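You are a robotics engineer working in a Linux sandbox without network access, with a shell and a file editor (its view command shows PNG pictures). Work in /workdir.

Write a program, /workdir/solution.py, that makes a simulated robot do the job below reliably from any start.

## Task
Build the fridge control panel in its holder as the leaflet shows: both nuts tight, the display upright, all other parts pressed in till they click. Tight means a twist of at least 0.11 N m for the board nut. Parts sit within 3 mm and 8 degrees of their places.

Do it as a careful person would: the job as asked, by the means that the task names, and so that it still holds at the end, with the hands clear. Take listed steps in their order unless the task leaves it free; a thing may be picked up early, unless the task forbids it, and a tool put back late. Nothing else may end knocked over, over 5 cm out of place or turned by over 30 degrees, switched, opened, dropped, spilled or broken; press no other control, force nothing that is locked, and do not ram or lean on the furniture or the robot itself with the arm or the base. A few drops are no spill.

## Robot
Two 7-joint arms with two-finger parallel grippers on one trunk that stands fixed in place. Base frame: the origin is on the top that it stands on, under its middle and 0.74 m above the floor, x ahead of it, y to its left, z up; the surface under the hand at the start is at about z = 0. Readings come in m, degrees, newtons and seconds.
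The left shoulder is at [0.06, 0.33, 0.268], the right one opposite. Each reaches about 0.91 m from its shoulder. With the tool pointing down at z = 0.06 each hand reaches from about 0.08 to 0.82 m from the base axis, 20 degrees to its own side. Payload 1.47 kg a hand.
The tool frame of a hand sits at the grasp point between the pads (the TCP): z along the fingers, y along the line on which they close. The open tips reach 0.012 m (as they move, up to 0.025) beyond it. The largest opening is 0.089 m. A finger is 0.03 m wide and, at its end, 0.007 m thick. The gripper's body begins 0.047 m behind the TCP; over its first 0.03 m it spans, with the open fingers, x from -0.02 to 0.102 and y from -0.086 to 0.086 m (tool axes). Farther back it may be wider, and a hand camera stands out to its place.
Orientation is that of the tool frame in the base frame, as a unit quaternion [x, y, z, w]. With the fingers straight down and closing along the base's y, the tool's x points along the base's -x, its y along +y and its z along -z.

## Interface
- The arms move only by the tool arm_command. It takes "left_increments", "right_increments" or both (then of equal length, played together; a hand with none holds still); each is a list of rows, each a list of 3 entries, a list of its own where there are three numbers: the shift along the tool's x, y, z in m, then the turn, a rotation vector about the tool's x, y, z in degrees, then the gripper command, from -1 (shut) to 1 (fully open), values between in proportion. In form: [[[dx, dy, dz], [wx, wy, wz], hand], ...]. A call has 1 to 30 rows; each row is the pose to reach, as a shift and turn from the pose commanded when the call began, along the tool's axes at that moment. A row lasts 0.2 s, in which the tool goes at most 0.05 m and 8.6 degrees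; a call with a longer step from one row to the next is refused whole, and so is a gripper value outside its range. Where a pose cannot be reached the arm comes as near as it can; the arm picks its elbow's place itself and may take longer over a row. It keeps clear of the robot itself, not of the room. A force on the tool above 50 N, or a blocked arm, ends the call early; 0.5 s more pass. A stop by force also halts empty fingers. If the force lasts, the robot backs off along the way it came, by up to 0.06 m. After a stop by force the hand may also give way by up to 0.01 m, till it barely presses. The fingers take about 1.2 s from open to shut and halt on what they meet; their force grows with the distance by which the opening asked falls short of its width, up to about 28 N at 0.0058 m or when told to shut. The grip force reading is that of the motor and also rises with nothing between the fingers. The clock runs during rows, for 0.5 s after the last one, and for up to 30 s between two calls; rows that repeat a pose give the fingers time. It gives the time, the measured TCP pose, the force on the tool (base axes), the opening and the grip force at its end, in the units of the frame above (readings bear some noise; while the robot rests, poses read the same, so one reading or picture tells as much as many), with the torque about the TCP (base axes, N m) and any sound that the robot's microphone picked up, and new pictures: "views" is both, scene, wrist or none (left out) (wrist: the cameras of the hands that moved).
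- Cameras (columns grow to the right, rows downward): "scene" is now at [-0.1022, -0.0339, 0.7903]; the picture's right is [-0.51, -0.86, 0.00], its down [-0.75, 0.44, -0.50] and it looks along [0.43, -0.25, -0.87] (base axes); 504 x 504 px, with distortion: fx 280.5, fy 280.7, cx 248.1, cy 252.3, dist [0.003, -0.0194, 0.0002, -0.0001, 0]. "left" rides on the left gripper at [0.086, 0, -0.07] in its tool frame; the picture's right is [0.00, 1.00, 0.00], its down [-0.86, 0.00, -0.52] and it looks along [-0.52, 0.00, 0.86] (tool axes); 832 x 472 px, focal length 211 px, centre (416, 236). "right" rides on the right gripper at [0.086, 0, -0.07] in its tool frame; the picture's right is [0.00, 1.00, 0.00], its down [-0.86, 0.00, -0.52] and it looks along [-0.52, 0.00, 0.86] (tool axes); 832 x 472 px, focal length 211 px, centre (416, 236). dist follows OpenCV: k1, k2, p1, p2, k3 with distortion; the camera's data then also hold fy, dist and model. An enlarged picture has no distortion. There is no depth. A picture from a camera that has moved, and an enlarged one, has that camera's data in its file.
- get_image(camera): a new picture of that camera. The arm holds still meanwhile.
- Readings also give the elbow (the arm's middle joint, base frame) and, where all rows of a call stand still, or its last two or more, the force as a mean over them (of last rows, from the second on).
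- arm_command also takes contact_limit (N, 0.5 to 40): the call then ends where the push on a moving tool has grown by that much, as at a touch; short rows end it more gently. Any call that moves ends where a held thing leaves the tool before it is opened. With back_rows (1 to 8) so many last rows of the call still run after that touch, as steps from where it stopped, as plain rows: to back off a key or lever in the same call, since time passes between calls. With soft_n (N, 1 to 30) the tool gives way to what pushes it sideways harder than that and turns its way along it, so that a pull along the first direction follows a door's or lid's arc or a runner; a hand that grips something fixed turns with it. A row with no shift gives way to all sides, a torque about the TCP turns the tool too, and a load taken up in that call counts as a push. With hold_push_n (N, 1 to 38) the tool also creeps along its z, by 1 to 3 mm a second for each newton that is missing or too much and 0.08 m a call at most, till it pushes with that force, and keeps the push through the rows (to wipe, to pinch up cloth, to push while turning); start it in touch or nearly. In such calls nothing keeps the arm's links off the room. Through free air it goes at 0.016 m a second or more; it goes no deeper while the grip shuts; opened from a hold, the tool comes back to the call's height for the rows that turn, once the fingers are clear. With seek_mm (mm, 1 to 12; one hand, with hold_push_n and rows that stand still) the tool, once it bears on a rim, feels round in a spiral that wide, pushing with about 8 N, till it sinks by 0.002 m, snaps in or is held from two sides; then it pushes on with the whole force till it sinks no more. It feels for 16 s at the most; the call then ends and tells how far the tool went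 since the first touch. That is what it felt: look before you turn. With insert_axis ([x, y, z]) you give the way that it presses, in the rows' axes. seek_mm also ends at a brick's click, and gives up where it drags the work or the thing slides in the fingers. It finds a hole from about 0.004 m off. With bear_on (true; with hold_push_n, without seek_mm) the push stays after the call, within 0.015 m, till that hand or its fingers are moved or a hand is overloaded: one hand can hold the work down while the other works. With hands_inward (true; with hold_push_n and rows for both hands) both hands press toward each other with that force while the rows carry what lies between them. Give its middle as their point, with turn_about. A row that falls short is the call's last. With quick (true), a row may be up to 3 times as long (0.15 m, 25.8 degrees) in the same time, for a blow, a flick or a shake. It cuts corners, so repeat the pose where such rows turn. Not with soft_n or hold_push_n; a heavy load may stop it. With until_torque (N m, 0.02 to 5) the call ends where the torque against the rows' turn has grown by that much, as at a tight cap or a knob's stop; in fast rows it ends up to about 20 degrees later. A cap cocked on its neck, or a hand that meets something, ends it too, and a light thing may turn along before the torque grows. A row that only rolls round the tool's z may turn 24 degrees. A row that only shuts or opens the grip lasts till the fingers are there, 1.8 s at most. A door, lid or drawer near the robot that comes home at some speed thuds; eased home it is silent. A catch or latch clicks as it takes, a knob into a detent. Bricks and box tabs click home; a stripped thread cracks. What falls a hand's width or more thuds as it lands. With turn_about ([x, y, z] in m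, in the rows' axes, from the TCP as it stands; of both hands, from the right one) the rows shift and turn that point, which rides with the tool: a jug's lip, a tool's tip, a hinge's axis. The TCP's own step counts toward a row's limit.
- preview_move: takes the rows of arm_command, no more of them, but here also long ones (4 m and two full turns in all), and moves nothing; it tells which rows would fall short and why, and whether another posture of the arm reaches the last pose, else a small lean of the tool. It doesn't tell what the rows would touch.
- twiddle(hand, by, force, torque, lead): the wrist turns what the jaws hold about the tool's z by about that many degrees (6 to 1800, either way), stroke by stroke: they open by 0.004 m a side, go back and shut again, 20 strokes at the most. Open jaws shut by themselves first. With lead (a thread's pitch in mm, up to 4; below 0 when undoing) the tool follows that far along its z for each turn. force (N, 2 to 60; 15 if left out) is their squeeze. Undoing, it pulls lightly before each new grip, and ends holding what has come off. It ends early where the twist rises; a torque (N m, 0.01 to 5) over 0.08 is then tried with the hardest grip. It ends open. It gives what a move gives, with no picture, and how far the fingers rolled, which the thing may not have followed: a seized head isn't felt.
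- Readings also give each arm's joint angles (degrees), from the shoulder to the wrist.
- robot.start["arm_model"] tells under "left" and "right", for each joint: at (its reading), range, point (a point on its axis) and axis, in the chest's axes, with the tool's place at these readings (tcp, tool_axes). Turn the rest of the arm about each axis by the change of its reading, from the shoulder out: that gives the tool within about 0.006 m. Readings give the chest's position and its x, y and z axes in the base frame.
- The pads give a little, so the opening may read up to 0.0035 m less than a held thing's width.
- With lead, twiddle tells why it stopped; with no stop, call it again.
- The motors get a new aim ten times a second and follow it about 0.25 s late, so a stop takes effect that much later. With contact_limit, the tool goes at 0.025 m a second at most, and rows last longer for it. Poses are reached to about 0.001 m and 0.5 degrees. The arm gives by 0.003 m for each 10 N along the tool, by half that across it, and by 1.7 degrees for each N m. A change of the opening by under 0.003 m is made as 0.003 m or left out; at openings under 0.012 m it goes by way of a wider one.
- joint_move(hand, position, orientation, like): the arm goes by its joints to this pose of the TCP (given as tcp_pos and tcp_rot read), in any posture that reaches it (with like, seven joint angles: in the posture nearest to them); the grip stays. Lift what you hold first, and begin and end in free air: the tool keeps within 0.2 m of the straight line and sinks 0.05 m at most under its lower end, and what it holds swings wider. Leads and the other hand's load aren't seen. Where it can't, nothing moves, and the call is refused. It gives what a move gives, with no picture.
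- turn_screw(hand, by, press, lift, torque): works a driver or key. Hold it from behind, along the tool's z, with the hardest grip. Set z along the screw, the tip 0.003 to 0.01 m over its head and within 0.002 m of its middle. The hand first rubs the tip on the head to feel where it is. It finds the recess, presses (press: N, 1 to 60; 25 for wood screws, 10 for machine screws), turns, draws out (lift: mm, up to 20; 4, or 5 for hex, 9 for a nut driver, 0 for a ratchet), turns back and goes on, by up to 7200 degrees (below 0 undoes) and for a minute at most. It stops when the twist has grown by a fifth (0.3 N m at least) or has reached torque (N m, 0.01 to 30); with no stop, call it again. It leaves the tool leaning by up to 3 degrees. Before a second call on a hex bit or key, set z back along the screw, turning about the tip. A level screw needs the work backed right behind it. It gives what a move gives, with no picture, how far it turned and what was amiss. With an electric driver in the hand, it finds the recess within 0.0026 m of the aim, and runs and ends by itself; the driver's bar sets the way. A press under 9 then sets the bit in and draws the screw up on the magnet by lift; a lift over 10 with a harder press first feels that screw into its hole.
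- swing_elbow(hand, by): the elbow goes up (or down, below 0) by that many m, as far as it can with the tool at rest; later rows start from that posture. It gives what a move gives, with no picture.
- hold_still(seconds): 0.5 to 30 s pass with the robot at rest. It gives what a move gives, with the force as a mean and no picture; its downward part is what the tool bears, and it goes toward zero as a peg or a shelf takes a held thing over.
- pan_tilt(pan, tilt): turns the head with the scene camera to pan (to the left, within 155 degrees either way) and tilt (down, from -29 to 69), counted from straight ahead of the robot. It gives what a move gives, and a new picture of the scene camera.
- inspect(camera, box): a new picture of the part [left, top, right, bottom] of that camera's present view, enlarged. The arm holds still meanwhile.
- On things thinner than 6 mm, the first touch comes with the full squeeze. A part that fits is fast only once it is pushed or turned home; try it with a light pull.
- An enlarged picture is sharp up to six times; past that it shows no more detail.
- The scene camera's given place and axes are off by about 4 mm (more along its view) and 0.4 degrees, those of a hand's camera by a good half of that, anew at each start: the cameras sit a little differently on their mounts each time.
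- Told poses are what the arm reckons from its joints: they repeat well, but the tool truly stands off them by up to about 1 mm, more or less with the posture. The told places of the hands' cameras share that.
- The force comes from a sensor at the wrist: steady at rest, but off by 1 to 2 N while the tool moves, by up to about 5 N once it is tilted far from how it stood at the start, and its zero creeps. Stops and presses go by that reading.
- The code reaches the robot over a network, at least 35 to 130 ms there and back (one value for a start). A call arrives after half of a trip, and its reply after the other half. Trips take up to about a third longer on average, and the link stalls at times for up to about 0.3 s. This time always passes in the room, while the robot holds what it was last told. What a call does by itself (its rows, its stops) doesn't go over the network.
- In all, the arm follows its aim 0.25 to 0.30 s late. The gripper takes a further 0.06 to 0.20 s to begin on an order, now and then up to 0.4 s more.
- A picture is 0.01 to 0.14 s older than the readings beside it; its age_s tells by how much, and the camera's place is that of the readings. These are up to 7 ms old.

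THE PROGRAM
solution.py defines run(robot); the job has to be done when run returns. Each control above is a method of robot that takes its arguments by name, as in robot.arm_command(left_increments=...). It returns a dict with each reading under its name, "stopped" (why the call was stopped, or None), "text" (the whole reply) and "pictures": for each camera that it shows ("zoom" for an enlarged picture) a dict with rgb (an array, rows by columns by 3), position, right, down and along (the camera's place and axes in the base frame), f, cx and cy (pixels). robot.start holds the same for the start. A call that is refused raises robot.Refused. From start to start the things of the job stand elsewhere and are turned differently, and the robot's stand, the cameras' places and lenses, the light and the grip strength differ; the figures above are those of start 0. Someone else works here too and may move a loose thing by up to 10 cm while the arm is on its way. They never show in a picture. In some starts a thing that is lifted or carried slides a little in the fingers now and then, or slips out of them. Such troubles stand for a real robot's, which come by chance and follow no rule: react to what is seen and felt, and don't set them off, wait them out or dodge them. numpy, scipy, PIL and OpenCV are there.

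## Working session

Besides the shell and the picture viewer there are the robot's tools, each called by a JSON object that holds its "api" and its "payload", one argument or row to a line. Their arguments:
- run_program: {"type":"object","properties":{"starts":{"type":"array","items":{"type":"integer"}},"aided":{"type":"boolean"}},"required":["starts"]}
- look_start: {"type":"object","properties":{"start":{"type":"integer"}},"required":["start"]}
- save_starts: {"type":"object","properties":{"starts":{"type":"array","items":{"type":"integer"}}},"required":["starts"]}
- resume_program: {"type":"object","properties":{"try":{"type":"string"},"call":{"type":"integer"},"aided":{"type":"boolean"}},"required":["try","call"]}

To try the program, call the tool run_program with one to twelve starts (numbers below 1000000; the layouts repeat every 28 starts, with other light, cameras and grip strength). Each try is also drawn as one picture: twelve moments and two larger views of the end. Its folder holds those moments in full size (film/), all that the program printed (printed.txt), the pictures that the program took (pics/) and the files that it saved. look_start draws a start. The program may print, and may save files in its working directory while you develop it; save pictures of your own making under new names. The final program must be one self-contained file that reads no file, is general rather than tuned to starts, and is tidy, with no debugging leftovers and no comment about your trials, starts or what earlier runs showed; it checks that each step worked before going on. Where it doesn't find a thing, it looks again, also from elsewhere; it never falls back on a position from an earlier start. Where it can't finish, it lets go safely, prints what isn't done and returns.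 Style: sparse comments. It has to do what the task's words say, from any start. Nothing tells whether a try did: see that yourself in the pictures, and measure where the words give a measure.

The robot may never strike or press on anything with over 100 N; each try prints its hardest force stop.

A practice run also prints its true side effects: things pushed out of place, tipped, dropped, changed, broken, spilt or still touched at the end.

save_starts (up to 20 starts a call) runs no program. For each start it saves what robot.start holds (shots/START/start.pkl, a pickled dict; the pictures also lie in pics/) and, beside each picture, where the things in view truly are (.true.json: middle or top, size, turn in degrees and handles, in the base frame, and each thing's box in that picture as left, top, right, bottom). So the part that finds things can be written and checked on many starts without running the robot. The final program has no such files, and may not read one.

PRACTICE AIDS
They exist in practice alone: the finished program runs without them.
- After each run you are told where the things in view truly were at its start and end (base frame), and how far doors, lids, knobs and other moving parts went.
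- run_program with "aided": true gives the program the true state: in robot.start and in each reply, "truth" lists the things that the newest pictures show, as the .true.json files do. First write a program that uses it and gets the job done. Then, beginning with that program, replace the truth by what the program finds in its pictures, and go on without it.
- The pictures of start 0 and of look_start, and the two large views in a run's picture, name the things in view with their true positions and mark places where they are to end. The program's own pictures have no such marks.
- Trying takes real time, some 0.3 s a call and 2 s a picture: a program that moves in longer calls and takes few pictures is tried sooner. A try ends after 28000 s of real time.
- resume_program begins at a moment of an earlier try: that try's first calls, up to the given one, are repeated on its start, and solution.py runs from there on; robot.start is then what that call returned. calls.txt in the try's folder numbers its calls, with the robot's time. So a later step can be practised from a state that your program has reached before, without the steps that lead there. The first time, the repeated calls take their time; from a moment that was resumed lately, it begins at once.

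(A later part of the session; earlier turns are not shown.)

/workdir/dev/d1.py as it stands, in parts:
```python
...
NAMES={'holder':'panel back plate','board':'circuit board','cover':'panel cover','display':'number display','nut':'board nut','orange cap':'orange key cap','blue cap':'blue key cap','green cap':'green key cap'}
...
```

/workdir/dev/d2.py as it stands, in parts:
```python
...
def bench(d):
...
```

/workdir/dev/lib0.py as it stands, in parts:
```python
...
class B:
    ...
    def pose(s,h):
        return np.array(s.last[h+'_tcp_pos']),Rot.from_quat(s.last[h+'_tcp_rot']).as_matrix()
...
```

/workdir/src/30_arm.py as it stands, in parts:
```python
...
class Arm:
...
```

```bash
cd /workdir && cat src/25_space.py src/30_arm.py
```

```text
@dataclass
class Block:
    """A box to keep clear of."""
    pose: Pose
    half: np.ndarray

    @staticmethod
    def between(low, high, frame=Pose()):
        return Block(frame @ Pose(np.add(low, high) / 2), np.subtract(high, low) / 2)

    def balls(self, radius):
        counts = np.ceil(self.half / radius).astype(int)
        axes = [np.linspace(-1, 1, n + (n > 1)) * max(h - radius, 0) for h, n in zip(self.half, counts)]
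        centres = self.pose(list(itertools.product(*axes)))
        return np.c_[centres, np.full(len(centres), radius)]


def block_gaps(balls, blocks):
    """For each ball, its gap to the nearest block."""
    flat = balls.reshape(-1, 4)
    low, high = flat[:, :3].min(0), flat[:, :3].max(0)
    gaps = np.full(len(flat), 0.2)
    for block in blocks:
        extent = np.abs(block.pose.R) @ block.half + 0.12
        if (block.pose.p + extent > low).all() and (block.pose.p - extent < high).all():
            beyond = np.abs((flat[:, :3] - block.pose.p) @ block.pose.R) - block.half
            outside = np.maximum(beyond, 0)
            distance = np.sqrt(np.einsum('ij,ij->i', outside, outside))
            inside = distance == 0
            distance[inside] = beyond[inside].max(1)
            gaps = np.minimum(gaps, distance - flat[:, 3])
    return gaps.reshape(balls.shape[:-1])


def ball_gaps(a, b):
    products = a[..., :3] @ np.swapaxes(b[..., :3], -1, -2)
    squares = (a[..., :3] ** 2).sum(-1)[..., None] + (b[..., :3] ** 2).sum(-1)[..., None, :] - 2 * products
    return (np.sqrt(np.maximum(squares, 0)) - a[..., 3:] - b[..., None, :, 3]).min((-1, -2))


class Space:
    """The free space of one arm with a given hand opening and load."""
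    WEIGHTS = np.array([1, 1, 0.8, 0.8, 0.5, 0.5, 0.2])

    def __init__(self, chain, room, things, other, opening, load=None, air=0.0):
        self.chain, self.room, self.things, self.other, self.air = chain, room, things, other, air
        self.hand = hand_balls(opening) if load is None else np.vstack([hand_balls(opening), load])
        self.margin = np.where(np.arange(len(self.hand)) < len(HAND_BALLS), 0.006, 0.001)

    def hand_at(self, position, rotation):
        centres = np.einsum('kij,nj->kni', rotation, self.hand[:, :3]) + position[:, None]
        return np.concatenate([centres, np.broadcast_to(self.hand[:, 3:], (*centres.shape[:2], 1))], 2)

    def hand_clearance(self, position, rotation):
        hand = self.hand_at(position, rotation)
        return (block_gaps(hand, self.room + self.things) - self.margin).min(1) - self.air

    def arm_clearance(self, q):
        arm, hand, link = self.chain.balls(q), self.hand_at(*self.chain.tcp(q)), self.chain.link
        body = hand[:, :len(HAND_BALLS)]
        return np.min([block_gaps(arm[:, link >= 2], self.room).min(1) - 0.014,
                       ball_gaps(np.concatenate([arm, hand[:, ::2]], 1), self.other) - 0.03,
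                       ball_gaps(hand, arm[:, link <= 3]) - 0.004 - self.air,
                       ball_gaps(body, arm[:, link <= 3]) - 0.022,
                       ball_gaps(arm[:, link >= 5], arm[:, link <= 2]) - 0.022,
                       ball_gaps(arm[:, link == 4], arm[:, link <= 1]) - 0.008,
                       ball_gaps(body, arm[:, link == 4]) - 0.008], 0)

    def clearance(self, q):
        return np.minimum(self.arm_clearance(q), self.hand_clearance(*self.chain.tcp(q)))

    def strain(self, q):
        """How awkward postures are: near things, near joint limits, or with the elbow far out."""
        slack = np.minimum(q - self.chain.limits[0], self.chain.limits[1] - q)
        return ((np.maximum(0.03 - self.arm_clearance(q), 0) / 0.02) ** 2
                + (np.maximum(0.3 - slack, 0) ** 2).sum(1) * 6 + 0.1 * np.sin(q[:, 4]) ** 2 + 0.02 * q[:, 2] ** 2)

    def eased(self, q, position, rotation, steps=(0.12,)):
        """Postures for the tool poses near q, with the elbow swung to where it has more room."""
        q, miss, free = self.chain.reach(q, position, rotation)
        for step in steps:
            tries = np.clip(q + np.array([0, step, -step])[:, None, None] * free, *self.chain.limits).reshape(-1, 7)
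            tries, miss, free = self.chain.reach(tries, np.tile(position, (3, 1)), np.tile(rotation, (3, 1, 1)), 2)
            best = (self.strain(tries) + 2000 * miss).reshape(3, -1).argmin(0) * len(q) + np.arange(len(q))
            q, miss, free = tries[best], miss[best], free[best]
        return q, miss < 0.3 * MM

    def postures(self, poses, near):
        """Sound postures for the tool poses, and the index of the pose that each one reaches."""
        chain, none = self.chain, (np.zeros((0, 7)), np.zeros(0, int))
        position, rotation = np.array([pose.p for pose in poses]), np.array([pose.R for pose in poses])
        index = np.flatnonzero(self.hand_clearance(position, rotation) > 0) if poses else []
        if not len(index):
            return none
        seeds = [(out, lean, -out, 2.3, roll, pitch, 0)
                 for out, lean in ((0, 0), (-1, 0.4), (1, 0.4), (-1, -0.5), (1, -0.5))
                 for roll, pitch in ((0, 0.7), (2.6, -0.5), (-2.6, -0.5))]
        q, index = np.tile(np.vstack([seeds, near]), (len(index), 1)), np.repeat(index, len(seeds) + 1)
        position, rotation = position[index], rotation[index]
        offset = position - chain.shoulder
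        q[:, 0] += np.arctan2(offset[:, 1], offset[:, 0]) * chain.axes[0, 2]
        q[len(seeds)::len(seeds) + 1] = near
        for rounds in (0, 3, 3):
            q = chain.reach(q, position, rotation, rounds)[0]
            left = chain.tcp(q)[1].transpose(0, 2, 1) @ rotation
            roll = np.arctan2(left[:, 1, 0] - left[:, 0, 1], left[:, 0, 0] + left[:, 1, 1])
            q[:, 6] = np.clip(wrap(q[:, 6] + roll * np.sign(chain.axes[6] @ chain.tool.R[:, 2])), *chain.limits[:, 6])
        q, miss, _ = chain.reach(q, position, rotation, 6)
        near_enough = miss < 0.01
        if not near_enough.any():
            return none
        q, reached = self.eased(q[near_enough], position[near_enough], rotation[near_enough], (0.3, 0.3, 0.15))
        sound = reached & (self.clearance(q) > 0)
        return q[sound], index[near_enough][sound]

    def approaches(self, poses, height, near):
        """Postures from which the hand can sink by height onto tool poses, their strain, and the poses' indices."""
        q, index = self.postures(poses, near)
        if not len(q):
            return q, np.zeros(0), index
        strain, sound = self.strain(q), np.ones(len(q), bool)
        position, rotation = self.chain.tcp(q)
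        for share in (1 / 3, 2 / 3, 1):
            q, miss, _ = self.chain.reach(q, position + EZ * height * share, rotation)
            sound &= (miss < 0.3 * MM) & (self.clearance(q) > 0)
        return q[sound], np.maximum(strain, self.strain(q))[sound], index[sound]

    def distance(self, a, b):
        return np.linalg.norm((a - b) * self.WEIGHTS, axis=-1)

    def passable(self, a, b, least=0.0):
        count = int(self.distance(a, b) / 0.025) + 2
        q = a + np.linspace(0, 1, count + 1)[1:, None] * (b - a)
        return all(self.clearance(part).min() >= least for part in (q[::-6], q))

    def waypoints(self, start, goal):
        """Postures with the hand on and above the straight line between two postures."""
        share, rise = (v.reshape(-1, 1) for v in np.meshgrid(np.linspace(0, 1, 5), (0, 0.02, 0.06, 0.14)))
        ends = self.chain.tcp(np.array([start, goal]))[0]
        q = start + share * (goal - start)
        q, reached = self.eased(q, ends[0] + share * (ends[1] - ends[0]) + rise * EZ, self.chain.tcp(q)[1], (0.2, 0.1))
        return q[reached & (self.clearance(q) > 0)]

    def route(self, start, goal, generator):
        """Postures from start to goal with free straight joint moves between them, or None."""
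        least = min(0.0, self.clearance(np.array([start, goal])).min() - 0.5 * MM)
        if self.passable(start, goal, least):
            return [goal]
        nodes = np.vstack([start, goal, self.waypoints(start, goal)])
        blocked, free = {(0, 1)}, set()
        for scatter in (0, 0.1, 0.2, 0.35, 0.5, 0.8):
            share = np.clip(generator.uniform(-0.2, 1.2, (200, 1)), 0, 1)
            fresh = start + share * (goal - start) + generator.normal(0, scatter, (200, 7))
            fresh = np.clip(fresh, *self.chain.limits)
            nodes = np.vstack([nodes, fresh[self.clearance(fresh) > 0.008][:60 if scatter else 0]])
            lengths = self.distance(nodes[:, None], nodes) + 0.15
            for _ in range(40):
                for i, j in blocked:
                    lengths[i, j] = lengths[j, i] = 0
                before = dijkstra(lengths ** 1.3, indices=1, return_predecessors=True)[1]
                if before[0] < 0:
                    break
                path = [0]
                while path[-1] != 1:
                    path.append(before[path[-1]])
                for edge in zip(path, path[1:]):
                    if edge not in free and not self.passable(*nodes[list(edge)], least if min(edge) < 2 else 0.0):
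                        blocked.add(edge)
                        break
                    free.add(edge)
                else:
                    return list(nodes[path[1:]])
        return None


# ---------------------------------------------------------------- driving an arm

FULL_OPENING = 0.0887
MOUNT_SPREAD = np.array([3, 3, 6, 5, 5, 5]) * MM


def straight(start, end, step=0.04, angle=0.12):
    """Evenly spaced poses after start, up to end."""
    change = start.step_to(end)
    count = int(max(np.linalg.norm(change[:3]) / step, np.linalg.norm(change[3:]) / angle)) + 1
    return [start.nudged(change * k / count) for k in range(1, count + 1)]


class Link:
    """The robot and its newest readings."""

    def __init__(self, robot):
        self.robot, self.readings, self.sounds = robot, dict(robot.start), []

    def call(self, name, **arguments):
        try:
            reply = getattr(self.robot, name)(**arguments)
        except self.robot.Refused as refusal:
            raise Refusal(f'{name} was refused: {refusal}') from None
        self.readings.update(reply)
        if reply.get('heard'):
            self.sounds.append(str(reply['heard']))
        return reply


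class Arm:
    def __init__(self, link, side):
        self.link, self.side = link, side
        self.chain = Chain(link.robot.start, side)
        self.grip = self.opening
        self.first = link.robot.start['pictures'][side]
        self.eye = self.tool.inv() @ camera_pose(self.first)
        self.mount, self.tint, self.fingers = np.zeros(6), np.ones(3), []

    def reading(self, name):
        return np.array(self.link.readings[f'{self.side}_{name}'])

    @property
    def tool(self):
        return Pose(self.reading('tcp_pos'), Rotation.from_quat(self.reading('tcp_rot')).as_matrix())

    @property
    def joints(self):
        return np.radians(self.reading('joint angles'))

    @property
    def opening(self):
        return float(self.reading('opening'))

    def view(self, picture):
        tool = camera_pose(picture) @ self.eye.inv()
        screens = [(hand_screen(self.opening), tool), (Balls(self.chain.balls(self.joints[None])[0]), Pose())]
        return View(picture, self.mount, self.tint, tool, screens)

    def enlarge(self, low, high):
        """A new picture that holds a box of the whole view."""
        size = np.array(self.first['rgb'].shape[1::-1])
        low, high = np.clip([low, high], 0, size)
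        half = size / 2 * max(((high - low) / size).max(), 1 / 6)
        middle = np.clip((low + high) / 2, half, size - half)
        box = np.rint(np.r_[middle - half, middle + half]).astype(int).tolist()
        return self.view(self.link.call('inspect', camera=self.side, box=box)['pictures']['zoom'])

    def look(self, points):
        pixels = View(self.first).project(points, self.tool @ self.eye)
        return self.enlarge(pixels.min(0), pixels.max(0))

    def calibrate(self):
        """Finds how the camera sits on its mount from the sight of the fingers; tells whether it did."""
        self.fingers = []
        for opening in (0.02, 0.05, FULL_OPENING):
            self.set_grip(opening)
            view = self.look(self.tool([(x, y, z) for x, z in ((-0.016, 0.03), (0.016, -0.015)) for y in (-0.06, 0.06)]))
            view.screens = []
            self.fingers.append((view, finger_shape(self.opening), lambda x, view: (view.tool, view.mounted(x))))
        search = [(5 * MM, MM), (5 * MM, MM), (12 * MM, 2 * MM)] + [(0, 1)] * 3
        fit = fit_edges(self.fingers, np.zeros(6), MOUNT_SPREAD, search, np.array([1.2, 0.8, 0.5, 0.4, 0.3]) * MM)
        if fit.score > 0.4:
            self.mount = fit.x
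        return fit.score > 0.4

    def recalibrate(self, views, shape, pose):
        """Improves the mount with views of a thing that stands level on the bench."""
        def place(x, view):
            return pose.nudged(np.r_[x[6:8], 0, 0, 0, x[8]]), view.mounted(x)

        fit = fit_edges(self.fingers + [(view, shape, place) for view in views], np.r_[self.mount, 0, 0, 0],
                        np.r_[MOUNT_SPREAD, 0.005, 0.005, 0.02], reach=np.array([2, 1.5, 1, 0.7, 0.5, 0.4]) * MM)
        self.mount = fit.x[:6]
        for view in views:
            view.camera = view.mounted(self.mount)

    def balls(self):
        hand = hand_balls(self.opening)
        return np.vstack([self.chain.balls(self.joints[None])[0], np.c_[self.tool(hand[:, :3]), hand[:, 3]]])

    def command(self, rows, **options):
        """rows: a shift, a turn in degrees and an opening, in the tool's axes."""
        rows = [[np.array(shift, float).tolist(), np.array(degrees, float).tolist(),
                 float(np.clip(2 * opening / FULL_OPENING - 1, -1, 1))] for shift, degrees, opening in rows]
        return self.link.call('arm_command', **{f'{self.side}_increments': rows}, **options)

    def play(self, poses, **options):
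        """Runs through tool poses, which count from the measured pose."""
        steps = [self.tool.inv() @ pose for pose in poses]
        return self.command([(step.p, np.degrees(turn_vector(step.R)), self.grip) for step in steps], **options)

    def move(self, pose, step=0.02, **options):
        distance = np.linalg.norm(pose.p - self.tool.p)
        return self.play(straight(self.tool, pose, max(step, distance / 29)), **options)

    def shift(self, by, step=0.02, **options):
        return self.move(self.tool.shifted(by), step, **options)

    def sink(self, depth, step=0.002, limit=4):
        """Goes down by depth or till it touches; returns how far it stopped short."""
        goal = self.tool.p[2] - depth
        self.shift(-EZ * depth, step, contact_limit=limit)
        return self.tool.p[2] - goal

    def rest(self, rows=2, **options):
        return self.play([self.tool] * rows, **options)

        self.grip = opening
        self.rest(3)

    def swing(self, posture):
        """Goes to a posture by the joints."""
        position, rotation = (v[0] for v in self.chain.tcp(posture[None]))
        reply = self.link.call('joint_move', hand=self.side, position=position.tolist(),
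                               orientation=Rotation.from_matrix(rotation).as_quat().tolist(),
                               like=np.degrees(posture).tolist())
        if reply['stopped']:
            raise Trouble(f'the {self.side} arm was stopped on its way')
```

```bash
cd /workdir && cat src/35_pilot.py src/40_bench.py
```

```text
@dataclass(eq=False)
class Thing:
    """pose is None while its place is not known; fitted tells that it is part of the panel."""
    kind: Kind
    pose: Pose = None
    fitted: bool = False

    def blocks(self, pose=None):
        posts = [(0, *self.kind.size), *self.kind.posts]
        return [Block((pose or self.pose) @ Pose((x * MM, 0, size[2] * MM / 2)), np.array(size) * MM / 2) for x, *size in posts]


class Pilot:
    """Moves the arms clear of the room, the things on the bench and each other."""

    def __init__(self, robot):
        self.link = Link(robot)
        self.left, self.right = Arm(self.link, 'left'), Arm(self.link, 'right')
        self.random = np.random.default_rng(1)
        self.room, self.things = [], []

    def known(self, skip=()):
        return [thing for thing in self.things if thing.pose and thing not in skip]

    def other(self, arm):
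        return self.left if arm is self.right else self.right

    def space(self, arm, skip=(), opening=None, load=None, air=0.0):
        blocks = [block for thing in self.known(skip) for block in thing.blocks()]
        return Space(arm.chain, self.room, blocks, self.other(arm).balls(), arm.opening if opening is None else opening, load, air)

    def drive(self, arm, space, postures, check):
        """Goes through postures; tells whether the way stayed free."""
        for posture in postures:
            begin = arm.joints
            count = int(space.distance(begin, posture) / 0.6) + 1
            for k in range(1, count + 1):
                aim = begin + (posture - begin) * k / count
                if not space.passable(arm.joints, aim, min(0, *space.clearance(np.array([arm.joints, aim]))) - 3 * MM):
                    return False
                arm.swing(aim)
                check()
        return True

    def travel(self, arm, space, goals, check=lambda: None):
        """Goes to the first of the postures to which there is a way; returns its index."""
        tried = []
        for index, goal in enumerate(goals):
            if len(tried) < 5 and all(space.distance(goal, before) > 0.3 for before in tried):
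                tried.append(goal)
                for _ in range(3):
                    route = space.route(arm.joints, goal, self.random)
                    if route is None:
                        break
                    try:
                        if self.drive(arm, space, route, check):
                            return index
                    except Refusal:
                        break
        raise Trouble(f'there is no free way for the {arm.side} arm')

    def go(self, arm, poses):
        """Takes the empty hand to one of the tool poses."""
        space = self.space(arm, air=0.008)
        postures = space.postures(poses, arm.joints)[0]
        if not len(postures):
            raise Trouble(f'a place is out of reach of the {arm.side} arm')
        self.travel(arm, space, postures[np.argsort(space.strain(postures) + 0.5 * space.distance(postures, arm.joints))])


# ---------------------------------------------------------------- getting to know the bench

POLE = Block.between((-0.15, -0.04, 0), (0.01, 0.04, 0.9))
LOOKOUTS = [  # x, distance from the wall, z, heading, lean
    (0.28, 0.2, 0.28, 180, 0.35), (0.28, 0.5, 0.28, 180, 0.35), (0.41, 0.5, 0.28, 180, 0), (0.41, 0.2, 0.28, 180, 0),
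    (0.42, 0.3, 0.22, 90, 0), (0.42, 0.42, 0.22, -90, 0), (0.27, 0.55, 0.22, 90, 0), (0.27, 0.2, 0.22, 0, 0),
    (0.27, 0.4, 0.22, -90, 0)]
FUSE_IN_REST = Pose((0, 0, 11.8 * MM))


class Bench(Pilot):
    """What stands where."""

    def __init__(self, robot):
        super().__init__(robot)
        self.holder, self.board, self.cover, self.fuse_rest, self.fuse, self.display, self.relay, self.buzzer = self.things = [
            Thing(kind) for kind in (HOLDER, BOARD, COVER, FUSE_REST, FUSE, DISPLAY, RELAY, BUZZER)]
        self.nuts, self.caps = [Thing(NUT), Thing(NUT)], [Thing(kind) for kind in CAPS]
        self.things[-1:-1] = self.nuts + self.caps
        self.holder.fitted = True
        self.wall = self.leaflet = self.clutter = None
        self.active = self.left

    @property
    def area(self):
        return (0.03, self.wall + 0.005), (0.64, self.wall + 0.75)

    def furnish(self):
        """Sets the room's blocks; what has not been seen yet counts as taken."""
        self.room = [Block.between((-1, -2, -1), (2, 2, 0)), Block.between((-2, -3, -1), (2, self.wall, 2)), POLE]
        if self.leaflet is None:
            self.room += [Block.between((0.56, -2, 0), (2, 2, 2)), Block.between((0.13, -2, 0), (2, 2, 0.16))]
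            return
        beyond = self.area[1][1]
        self.room += [Block.between((-0.215, 0, -0.06), (0.215, 0.31, 0.002), self.leaflet @ LEAFLET_LEAN),
                      Block.between((self.leaflet.p[0] + 0.15, -2, 0), (2, 2, 2)),
                      Block.between((0.15, beyond + 0.02, 0), (2, 2, 0.16)),
                      Block.between((self.leaflet.p[0] - 0.02, beyond - 0.02, 0), (2, 2, 0.3))]

    def prepare(self):
        self.wall = find_wall(self.right.view(self.right.first))
        if self.wall is None:
            self.wall = find_wall(self.right.enlarge((0, 0), (500, 280)))
        if self.wall is None:
            raise GiveUp('the edge of the bench is not in sight')
        self.furnish()
        for arm in (self.left, self.right):
            arm.tint = bench_tint(arm.view(arm.first), self.wall)
            if not arm.calibrate():
                self.go(arm, [Pose(arm.tool.p + (0, 0.03, 0.02), tool_down(np.pi, (0.4, 0)))])
                if not arm.calibrate():
                    raise GiveUp(f'the {arm.side} camera does not show its fingers')
        self.use(self.right)
        self.survey()

    def park(self, arm):
        ys = (0.33,) if arm is self.left else (self.wall + 0.13, self.wall + 0.18)
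        self.go(arm, [Pose((x, y, 0.42), tool_down(np.pi)) for x in (0.33, 0.42) for y in ys])

    def use(self, arm):
        if arm is not self.active:
            self.park(self.active)
            self.active = arm

    def lookouts(self, near=None):
        """Pictures of the bench from above, those from near a point first."""
        self.use(self.right)
        self.right.set_grip(FULL_OPENING)
        poses = [Pose((x, self.wall + y, z), tool_down(np.radians(heading), (lean, 0))) for x, y, z, heading, lean in LOOKOUTS]
        if near is not None:
            poses[:4] = sorted(poses[:4], key=lambda pose: np.linalg.norm(pose.p[:2] - near[:2]))
        for pose in poses:
            try:
                self.go(self.right, [pose, pose.shifted((0.03, 0, 0.03))])
            except Trouble:
                continue
            yield self.right.enlarge((156, 0), (676, 295)).behind([(Balls(np.vstack([POLE.balls(0.04), self.left.balls()])), Pose())])

    def screened(self, views, skip=()):
        """The views without the leaflet and the things that are known."""
        screens = [(thing.kind.screen(4), thing.pose) for thing in self.known(skip)]
        if self.leaflet:
            screens.append((Shape().solid(rectangle(0, 150, 430, 300), 0, 300), self.leaflet))
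        return [view.behind(screens) for view in views]

    def detect(self, views, thing, least):
        if thing is self.fuse and self.fuse_rest.pose:
            pose, fit = refine(views, FUSE, self.fuse_rest.pose @ FUSE_IN_REST, 2.5 * MM)
            worth = fit.score * (fit.score > 0.4)
            if worth:
                thing.pose = pose
                return
        pose, worth = find(self.screened(views), thing.kind, *self.area)
        if worth > least:
            thing.pose = pose

    def survey(self):
        views = []
        for view in self.lookouts():
            views.append(view)
            if len(views) < 4:
                continue
            if not self.holder.pose:
                self.detect(views, self.holder, 0.25)
                if not self.holder.pose:
                    continue
                self.right.recalibrate(views, HOLDER.shape, self.holder.pose)
                self.holder.pose = refine(views, HOLDER, self.holder.pose, 2 * MM)[0]
            self.leaflet = self.leaflet or find_leaflet(views[2:], self.holder.pose)
            for thing in self.things:
                if not thing.pose:
                    self.detect(views, thing, 0.2 if thing.kind.long else 0.28)
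            if self.leaflet and all(thing.pose for thing in self.things):
                break
        if not self.leaflet:
            raise GiveUp('the holder or the leaflet is not in sight')
        self.clutter = Clutter(self.screened(views), *self.area)
        self.furnish()

    def search(self, thing, near=None):
        """Looks for a thing that is not where it was."""
        wanted = [self.fuse_rest, thing] if thing is self.fuse else [thing]
        for each in wanted:
            each.pose = None
        views = []
        for view in self.lookouts(near):
            views.append(view)
            for each in wanted:
                if not each.pose:
                    self.detect(views, each, 0.4 if len(views) < 4 else 0.2)
            if thing.pose:
                return
        raise GiveUp(f'the {thing.kind.name} is nowhere to be seen')

    def close_view(self, arm, points, skip):
        """A picture of points, without what other things hide."""
        near = [thing for thing in self.known(skip) if thing.kind.long or np.linalg.norm(thing.pose.p - points[0]) < 0.2]
        return arm.look(points).behind([(thing.kind.shape, thing.pose) for thing in near])

    def free_spots(self, thing, count):
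        """Bare places of the bench near a thing, where the right hand works with ease."""
        low, high = self.area
        spots = ground(np.arange(0.12, 0.48, 0.01), np.arange(low[1] + 0.07, high[1] - 0.05, 0.01), 0).reshape(-1, 3)
        blocks = self.room[1:] + [block for other in self.known([thing]) for block in other.blocks()]
        gaps = np.minimum(self.clutter.gap(spots), block_gaps(np.c_[spots + EZ * MM, np.zeros(len(spots))], blocks))
        gaps -= thing.kind.size[0] * MM / 2
        radius = np.linalg.norm((spots - self.right.chain.shoulder)[:, :2], axis=1)
        cost = np.linalg.norm(spots - thing.pose.p, axis=1) + 8 * np.maximum(0.035 - gaps, 0) + 3 * np.maximum(0.22 - radius, 0)
        chosen = []
        for index in np.argsort(cost):
            if len(chosen) < count and gaps[index] > 0.012 and all(np.linalg.norm(spots[index] - spot) > 0.035 for spot in chosen):
                chosen.append(spots[index])
        return chosen
```

```bash
cd /workdir; cat dev/d2.py dev/sv.py dev/d1.py dev/common.py dev/logwrap.py dev/logs.py dev/build.sh
```

```text
from d1 import *
def bench(d):
    log=loadlog(d); r=R(); r.start=log[0][2]; B=Bench(r); a=B.right; V,T,wall,P=survey(d); B.wall=wall; a.tint=P.right.tint; a.mount=P.right.mount
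    F=[]
    for n,kw,rep in log:
        B.link.readings.update(rep)
        if n=='inspect' and kw['camera']=='right' and kw['box']!=[156,0,676,295]:
            v=a.view(rep['pictures']['zoom']); v.screens=[]; a.fingers.append((v,finger_shape(a.opening),lambda x,view:(view.tool,view.mounted(x))))
    V=[v.behind([(Balls(np.vstack([POLE.balls(0.04),B.left.balls()])),Pose())]) for v in V]
    B.lookouts=lambda near=None:iter(V); m0=a.mount.copy(); B.survey(); B.dm=(a.mount-m0)*1e3
    return B,T,V
if __name__=='__main__':
  ims=[]
  for d in sorted(glob.glob(sys.argv[1])):
    t0=time.time(); B,T,V=bench(d)
    E=[(t.kind.name,*(err(t.kind,t.pose,T) if t.pose else ('MISSING',False))) for t in B.things]
    print(d[-2:],round(time.time()-t0),B.dm.round(1),[e[:2] for e in E if not e[2]],[int(e[1].split('mm')[0]) for e in E if e[2] and 'mm' in e[1]])
    ims.append(cv2.cvtColor(np.clip(B.clutter.gaps*5000,0,255).astype(np.uint8),cv2.COLOR_GRAY2RGB))
    B.lookouts=None; B.right.fingers=[]
    pickle.dump(dict(things=[(t.kind.name,t.pose and (t.pose.p,t.pose.R)) for t in B.things],wall=B.wall,leaflet=(B.leaflet.p,B.leaflet.R),gaps=B.clutter.gaps,readings=B.link.readings|{'pictures':{}}),open(f'/tmp/b{d[-2:]}.pkl','wb'))
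  tile(ims,6,'/tmp/s.png',1)
from dims import *
class R: pass
def survey(d):
    log=loadlog(d); cal=pickle.load(open(d+'/cal.pkl','rb')); r=R(); r.start=log[0][2]
    P=Pilot(r); a=P.right; a.mount=cal['mount']; a.tint=cal['tint']; V=[]; T=[]
    for n,kw,rep in log:
        P.link.readings.update(rep)
        for t in rep.get('truth') or []:
            if not any(u['name']==t['name'] and np.linalg.norm(np.subtract(u['centre'],t['centre']))<.005 for u in T): T.append(t)
        if n=='inspect' and kw['box']==[156,0,676,295]: V.append(a.view(rep['pictures']['zoom']))
    return V,T,cal['wall'],P
from sv import *
import time
NAMES={'holder':'panel back plate','board':'circuit board','cover':'panel cover','display':'number display','nut':'board nut','orange cap':'orange key cap','blue cap':'blue key cap','green cap':'green key cap'}
def err(kind,pose,T):
    ts=[t for t in T if t['name']==NAMES.get(kind.name,kind.name)]
    if not ts: return 'no truth',True
    c=pose((0,0,.013)) if kind is BOARD else pose.p
    t=min(ts,key=lambda t:np.linalg.norm(c[:2]-t['centre'][:2])); e=np.linalg.norm(c[:2]-t['centre'][:2])*1e3
    ey=wrap(np.degrees(pose.yaw)-t['yaw'],360/kind.turns) if kind.turns else 0
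    return f'{e:.0f}mm {ey:.0f}d'+(f' z{(c[2]-t["centre"][2])*1e3:.0f} t{np.degrees(pose.tilt):.0f}' if kind is BOARD else ''),e<4 and abs(ey)<6
if __name__=='__main__':
  for d in sorted(glob.glob(sys.argv[1])):
    V,T,wall,P=survey(d); t0=time.time(); low,high=(0.0,wall),(.66,wall+.74); out=[]
    for kind in (HOLDER,BOARD,COVER,FUSE_REST,DISPLAY,RELAY,NUT,*CAPS,BUZZER):
        L=[]
        for pose,s in candidates(V,kind,low,high,3):
            pose,fit=max([refine(V,kind,w,5*MM) for w in lies(kind,pose)],key=lambda p:p[1].score+.3*p[1].share(MARK))
            e,ok=err(kind,pose,T); L.append(f'{"" if ok else "X"}{s:.2f}/{fit.score:.2f}'+(f'[{e}]' if kind.long and not L else ''))
            if len(L)<=(2 if kind is NUT else 1): best=pose; V=[v.behind([(kind.screen(4),pose)]) for v in V] if kind is not NUT else V
        out.append(kind.name[:6]+' '+' '.join(L))
        if kind is HOLDER:
            a=P.right; P.link.readings.update(P.link.robot.start); t=[t for t in T if t['name']=='leaflet'][0]; F=Pose.flat(*t['centre'][:2],0,np.radians(t['yaw']))@Pose((0,-.095,0))
            l=find_leaflet([v for v in survey(d)[0][2:]],best); out.append('leaf '+(str((F.step_to(l)[[0,1,5]]*1e3).round()) if l else 'NONE'))
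            if l: V=[v.behind([(Shape().solid(rectangle(0,150,430,300),0,300),l)]) for v in V]
    print(d[-2:],round(time.time()-t0),' | '.join(out))
import sys,glob,os,pickle,json
sys.path.insert(0,'/workdir/dev')
from logs import *
from PIL import Image
for _f in sorted(glob.glob('/workdir/src/*.py')): exec(compile(open(_f).read(),_f,'exec'),globals())
np.set_printoptions(precision=4,suppress=True,linewidth=200)
def bright(rgb): return (255*(rgb/255.)**0.7).astype(np.uint8)
def draw(fit,view,k=1,im=None):
    if im is None: im=cv2.resize(bright(view.rgb),None,fx=k,fy=k,interpolation=cv2.INTER_CUBIC)
    for s,h in zip(fit.sightings,fit.hits):
        if s.view is view:
            for p,ok in zip(s.pixels(fit.x),h):
                cv2.circle(im,tuple(np.rint(((p+0.5)*k-0.5)*16).astype(int).tolist()),12,(0,255,255) if ok>0.3 else (255,0,0),-1,cv2.LINE_AA,4)
    return im
def tile(ims,cols,out,scale=1):
    w=max(i.shape[1] for i in ims); h=max(i.shape[0] for i in ims)
    S=np.zeros((h*((len(ims)+cols-1)//cols),w*cols,3),np.uint8)
    for k,i in enumerate(ims): S[k//cols*h:k//cols*h+i.shape[0],k%cols*w:k%cols*w+i.shape[1]]=i
    if scale!=1: S=cv2.resize(S,None,fx=scale,fy=scale,interpolation=cv2.INTER_AREA)
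    Image.fromarray(S).save(out)
def ortho(view,pose,z,u0,u1,v0,v1,s=6,grid=10):
    U,V=np.meshgrid(np.arange(u0,u1,1/s),np.arange(v1,v0,-1/s))
    m=view.project(pose(np.stack([U,V,U*0+z],-1)*MM)).astype(np.float32)
    im=bright(cv2.remap(view.rgb,m,None,cv2.INTER_CUBIC))
    if grid:
        for k in range(int(np.ceil(u0/grid)),int(u1/grid)+1):
            x=int(round((k*grid-u0)*s)); cv2.putText(im,str(k*grid),(x+2,12),0,0.4,(255,255,0))
            for j in range(int(np.ceil(v0/grid)),int(v1/grid)+1):
                cv2.circle(im,(x,int(round((v1-j*grid)*s))),1,(255,0,255),-1)
    return im
def loadpic(f):
    j=json.load(open(f.replace('.png','.json'))); j={k:(np.array(v) if isinstance(v,list) else v) for k,v in j.items()}
    j['rgb']=np.asarray(Image.open(f).convert('RGB')); j['file']=f; return j
class Logged:
    def __init__(s,robot):
        s._r=robot; s.start=robot.start; s.Refused=robot.Refused; s.log=[('start',{},s._strip(robot.start))]
    def _strip(s,r):
        o={k:v for k,v in r.items() if k!='pictures'}
        o['pictures']={c:{a:b for a,b in p.items() if a!='rgb'} for c,p in (r.get('pictures') or {}).items()}
        return o
    def __getattr__(s,n):
        f=getattr(s._r,n)
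        def g(**kw):
            try: r=f(**kw)
            except s.Refused as e:
                s.log.append((n,kw,{'refused':str(e)})); raise
            s.log.append((n,kw,s._strip(r))); return r
        return g
_run=run
def run(robot):
    import pickle
    L=Logged(robot)
    try: _run(L)
    finally: pickle.dump(L.log,open('log.pkl','wb'))
import pickle,glob,json,numpy as np,os
from PIL import Image
def loadlog(d,rgb=True):
    log=pickle.load(open(d+'/log.pkl','rb'))
    js=sorted(glob.glob(d+'/pics/*.json')); js=[j for j in js if 'true' not in j]
    meta=[(j,json.load(open(j))) for j in js]; used=set()
    last=None
    for n,kw,r in log:
        if 'right_tcp_pos' in r: last=r
        for c,p in r.get('pictures',{}).items():
            for j,m in meta:
                if j not in used and j.endswith('_'+c+'.json') and abs(m.get('age_s',0)-p.get('age_s',0))<1e-6 and ('position' not in m or np.allclose(m['position'],p['position'])):
                    used.add(j); p['file']=j[:-5]+'.png'; p['reading']=last; p['hand']=kw.get('camera',c)
                    if rgb: p['rgb']=np.asarray(Image.open(p['file']).convert('RGB'))
                    break
    return log
def pics(d,rgb=True):
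    return [p for n,kw,r in loadlog(d,rgb) for p in r.get('pictures',{}).values() if 'file' in p]
#!/bin/bash
# build.sh [extra dev files...] : solution.py = src + extras
cd /workdir; cat src/*.py "$@" > solution.py; python -m py_compile solution.py
```

```bash
cd /workdir && cat dev/e9.py; cat dev/truth.py; cat dev/model_const.py | head -c 600
```

```text
def run(robot):
    b=X(robot,-.165); a=b.a
    def uv(n): return b.H.inv()(b.T[n]['centre'])*1e3
    # fuse, leaning toward the camera
    a.set_grip(.016); lean=np.radians(25)
    def grasp(c,yaw,dip):
        R=tool_down(yaw)@turn(EY*lean)
        corner=np.array([.015,0,tip_depth(.006)])
        low=min([corner,corner*[-1,1,1]],key=lambda k:(R@k)[2])
        ax=np.array([np.cos(yaw),np.sin(yaw),0])
        return Pose(np.array(c)-EZ*dip-R@low+ax*0.003*np.sign(low[0]),R)
    G=grasp((.399,-.004,.015),np.radians(-97),.0035); print('R',G.R)
    b.go(a,[G.shifted(EZ*.05)]); b.shot(3); b.exact(G.shifted(EZ*.012)); b.shot(4)
    b.down(.012,4,'down',.002); b.shot(4); a.set_grip(0); b.say('grip'); b.shot(4); b.dz(.06); b.say('lift'); b.shot(4); b.tr('fuse')
    G=grasp(b.H((-.097,0,.038)),np.radians(-90),.0035)
    b.go(a,[G.shifted(EZ*.04)]); b.shot(3); b.exact(G.shifted(EZ*.012)); b.shot(2); b.shot(5); b.tr('fuse','circuit board')
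    e=uv('circuit board')+[-98,0,0]-uv('fuse'); e[2]=0; print(e); b.exact(G.shifted(EZ*.012+b.H.R@e*MM)); b.shot(5); b.tr('fuse')
    b.down(.016,3,'in'); b.shot(5); b.tr('fuse')
    a.set_grip(.014); b.say('open'); b.dz(.035); b.shot(2); b.shot(4); b.tr('fuse')
    f=uv('fuse'); b.over(f[0],f[1],0); b.shot(3); b.press(f[0],f[1],f[2]*MM+.003,0,(6,12,18,24,30,37)); b.shot(4); b.tr('fuse'); b.dz(.02)
    # far nut
    b.pick((.397,-.254),[-90,90,0,180],.02,.003); P=b.over(138,0,-90); b.shot(3)
    b.exact(Pose((*P.p[:2],.046+tip_depth(.02)),P.R)); b.shot(2); b.shot(5); b.tr('nuts','panel back plate')
    b.down(.015,3,'nut on'); b.shot(4); b.tr('nuts')
    b.raw([(0,24,0),(0,48,0),(0,48,0)]); tot=48; sunk=0; o=.026
    for k in range(30):
        dz=.001 if tot/360*.0008>sunk+.0005 and sunk<.0055 else 0; sunk+=dz
        r=b.raw([(0,0,o)]+[(dz,-24*i,o) for i in (1,2,3,4,4)]+[(dz,-96,0)]+[(dz,-96+24*i,0) for i in (1,2,3,4,4)],until_torque=.06); tot+=96
        if r['stopped']: b.say(f'{tot}'); b.shot(4); b.tr('nuts'); break
    def nut():
        b.shot(6); print('   nut',[(t['yaw'],t['foot_top_z']) for t in b.fresh if t['centre'][2]>.02],'tool yaw',round(np.degrees(a.tool.yaw),1))
    for q in (.08,.12,.16,.2,.25,.3,.4):
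        b.raw([(0,0,o)]*2); b.exact(Pose(a.tool.p,tool_down(np.radians(-70)))); b.raw([(0,0,0)]*3); a.grip=0; b.say('regrip'); nut()
        b.raw([(0,2*i,0) for i in range(1,26)],until_torque=q); b.say(f'q{q}'); nut(); a.grip=o
    a.set_grip(.03); b.dz(.05)
    # cover
    b.things={'all':[Block.between((0.1,-1,0),(.6,1,.052))]}
    b.pick((.48,-.165),[-90],.056,.022,.016); b.dz(.02); b.tr('panel cover')
    P=Pose(b.H((0,0,.115)),tool_down(-np.pi/2)); b.exact(P); b.shot(1); b.tr('panel cover','panel back plate')
    e=uv('panel back plate')-uv('panel cover'); e[2]=0; print(e)
    b.exact(Pose(b.H((e[0]*MM,e[1]*MM,.056+.022+tip_depth(.056))),P.R)); b.shot(1); b.shot(3); b.tr('panel cover')
    b.down(.045,4,'cover',.003); b.shot(2); b.tr('panel cover')
    for f in (8,14,20,26):
        r=a.rest(6,hold_push_n=f); b.say(f'hold{f}'); b.shot(5); b.tr('panel cover')
        if r.get('heard'): break
    b.raw([(-.002,0,0)]*2); a.set_grip(.07); b.dz(.04); b.shot(2); b.tr('panel cover')
    if not r.get('heard'):
        b.press(-30,0,b.T['panel cover']['foot_top_z'][1],-90); b.shot(2); b.tr('panel cover')
    b.dz(.02)
    for name,c,u in (('green key cap',(.382,-.121),104),('orange key cap',(.279,-.449),52)):
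        b.things={}
        b.pick(c,[-90,90,0,180],.015,.009); b.dz(.01); P=Pose(b.H((u*MM,0,.105)),tool_down(-np.pi/2)); b.go(a,[P]); b.shot(2)
        b.exact(Pose((*P.p[:2],.058+.009+tip_depth(.015)),P.R)); b.shot(2); b.shot(5); b.tr(name,'circuit board')
        e=uv('circuit board')+[u,0,0]-uv(name); e[2]=0; print(e); b.exact(a.tool.shifted(b.H.R@e*MM)); b.shot(5)
        b.down(.02,4,'cap'); b.shot(5); b.tr(name)
        for f in (8,14,20,26):
            r=a.rest(6,hold_push_n=f); b.say(f'hold{f}'); b.shot(5); b.tr(name)
            if r.get('heard'): break
        b.raw([(-.002,0,0)]*2); a.set_grip(.025); b.dz(.04); b.shot(3); b.tr(name)
import json,glob,pickle,numpy as np
def layout(s):
    th=[]
    for f in glob.glob(f'/workdir/shots/{s}/pics/*.true.json')+glob.glob(f'/workdir/dev/truth/{s}.json'):
        for t in json.load(open(f))['things']:
            if not any(u['name']==t['name'] and np.linalg.norm(np.subtract(u['centre'],t['centre']))<.005 for u in th): th.append(t)
    g={t['name']:t for t in th}
    if 'panel back plate' not in g:
        d=g['dishcloth']['centre']; th.append(dict(name='panel back plate',centre=[d[0]-.076,d[1]-.389,.026],size=[.326,.062,.027],yaw=-90))
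        g['panel back plate']=th[-1]
    if 'leaflet' not in g: th.append(dict(name='leaflet',centre=[.64,g['panel back plate']['centre'][1],.133],size=[.42,.193,.265],yaw=-90))
    return th
MODEL={'arm_model': {'left': {'at': [44.93, 5.96, 5.38, 91.93, -0.57, 82.12, -129.62], 'range': [[-175.0, 175.0], [-116.0, 118.0], [-175.0, 175.0], [-3.0, 181.0], [-175.0, 175.0], [-95.0, 178.0], [-175.0, 175.0]], 'point': [[0.06, 0.33, 0.0], [0.06, 0.33, 0.0], [0.0815, 0.3085, 0.2915], [0.1149, 0.2683, 0.286], [0.3387, -0.0006, 0.3159], [0.3387, -0.0006, 0.3159], [0.3872, -0.0592, 0.2189]], 'axis': [[0.0, 0.0, -1.0], [0.7063, 0.7079, 0.0], [-0.0735, 0.0733, -0.9946], [0.7692, 0.639, -0.0097], [-0.632, 0.7628, 0.1368], [0.7701, 0.638, 0.0001], [-0.0003, 0.0002, 1.0]], 'slides': [False, False, 
```

```bash
cd /workdir && cat > dev/d3.py <<'EOF'
from d2 import *
mode=sys.argv[2]
if mode=='none': Arm.recalibrate=lambda *a:None
for d in sorted(glob.glob(sys.argv[1])):
    B,T,V=bench(d); E=[]
    for t in B.things:
        if t.pose and not t.kind.long:
            ts=[u for u in T if u['name']==NAMES.get(t.kind.name,t.kind.name)]
            if ts:
                u=min(ts,key=lambda u:np.linalg.norm(t.pose.p[:2]-u['centre'][:2])); E.append((t.pose.p[:2]-u['centre'][:2])*1e3)
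    E=np.array(E); print(d[-2:],mode,'mean',E.mean(0).round(1),'sd',E.std(0).round(1),'mount',(B.right.mount*1e3).round(1),[t.kind.name for t in B.things if not t.pose],flush=True)
EOF
(python dev/d3.py 'runs/018*' none > /tmp/a.txt &  python dev/d3.py 'runs/018*' re > /tmp/b.txt; wait); cat /tmp/a.txt /tmp/b.txt
```

```text
28 none mean [-0.3  0.9] sd [0.4 0.5] mount [ 1.6 -0.1 -2.5  3.3  3.7  0.7] []
29 none mean [0.4 0.7] sd [0.6 0.4] mount [-1.2 -0.3 -1.3 -2.4  2.6 -0.1] []
30 none mean [0.5 2. ] sd [0.8 0.4] mount [-3.1 -0.3  0.9 -3.7  1.3 -1.1] []
31 none mean [-2.9  0.3] sd [0.9 0.6] mount [ 2.2 -2.3  1.7  6.7  2.1  0.5] []
32 none mean [ 0.4 -0.7] sd [0.7 0.4] mount [ 0.4  0.2 -1.2  3.3  1.4 -3.5] []
33 none mean [-0.9 -0.1] sd [1.  0.6] mount [-0.4 -0.2  5.6  3.3  4.5 -3.6] ['display']
34 none mean [-0.6  0.6] sd [0.9 0.4] mount [-0.4  2.9  2.2  2.4  1.1 -0.9] []
35 none mean [-1.1 -0.4] sd [0.7 0.9] mount [ 1.9 -4.2  1.1 -0.2  2.8 -0.7] []
36 none mean [-1.  -0.4] sd [0.3 0.3] mount [-0.   0.6 -1.6  0.8  4.8  0.6] []
37 none mean [-0.4 -0.1] sd [0.4 0.5] mount [ 0.7  0.2  0.9  5.4  2.7 -1.3] []
38 none mean [-1.  -0.1] sd [0.9 1.1] mount [-2.4 -0.3  3.7  0.7  3.6 -1. ] []
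39 none mean [-1.4  0.3] sd [0.4 0.5] mount [-2.  -0.2 -0.6 -1.1 -0.4  3.2] []
28 re mean [2.  0.3] sd [0.5 0.5] mount [ 1.6 -1.1 -2.3 -5.2  2.7 -2.1] []
29 re mean [0.3 0.6] sd [0.4 0.3] mount [-1.  -0.2 -1.3 -2.2  1.3  1.9] []
30 re mean [3.  1.3] sd [1.2 0.4] mount [ -3.5  -1.5   1.3 -14.6   2.9  -7.8] []
31 re mean [-1.2 -0.4] sd [0.9 0.7] mount [ 2.5 -2.9  1.9  0.9 -1.   2. ] []
32 re mean [-0.1 -1.1] sd [0.6 0.4] mount [ 0.8  0.3 -1.2  4.  -1.5 -1.3] []
33 re mean [0.4 0.5] sd [0.8 0.4] mount [-0.3 -0.8  5.7 -2.   4.6 -0.4] ['display']
34 re mean [ 0.4 -0.3] sd [1.  0.3] mount [-0.2  2.5  2.4 -1.8 -0.9 -2.1] []
35 re mean [ 0.6 -0.4] sd [0.7 0.9] mount [ 2.1 -4.8  1.4 -6.   2.   0.5] []
36 re mean [ 0.3 -0.1] sd [0.3 0.3] mount [-0.1  0.1 -1.4 -3.9  5.9  0.7] []
37 re mean [0.3 0. ] sd [0.5 0.4] mount [ 0.9 -0.1  1.   3.   2.1  0.7] []
38 re mean [1.4 0.3] sd [0.8 0.8] mount [-2.6 -1.2  4.1 -7.6  5.  -1.4] []
39 re mean [-1.1  0.3] sd [0.4 0.4] mount [-1.9 -0.3 -0.6 -2.  -1.   3.7] []
```

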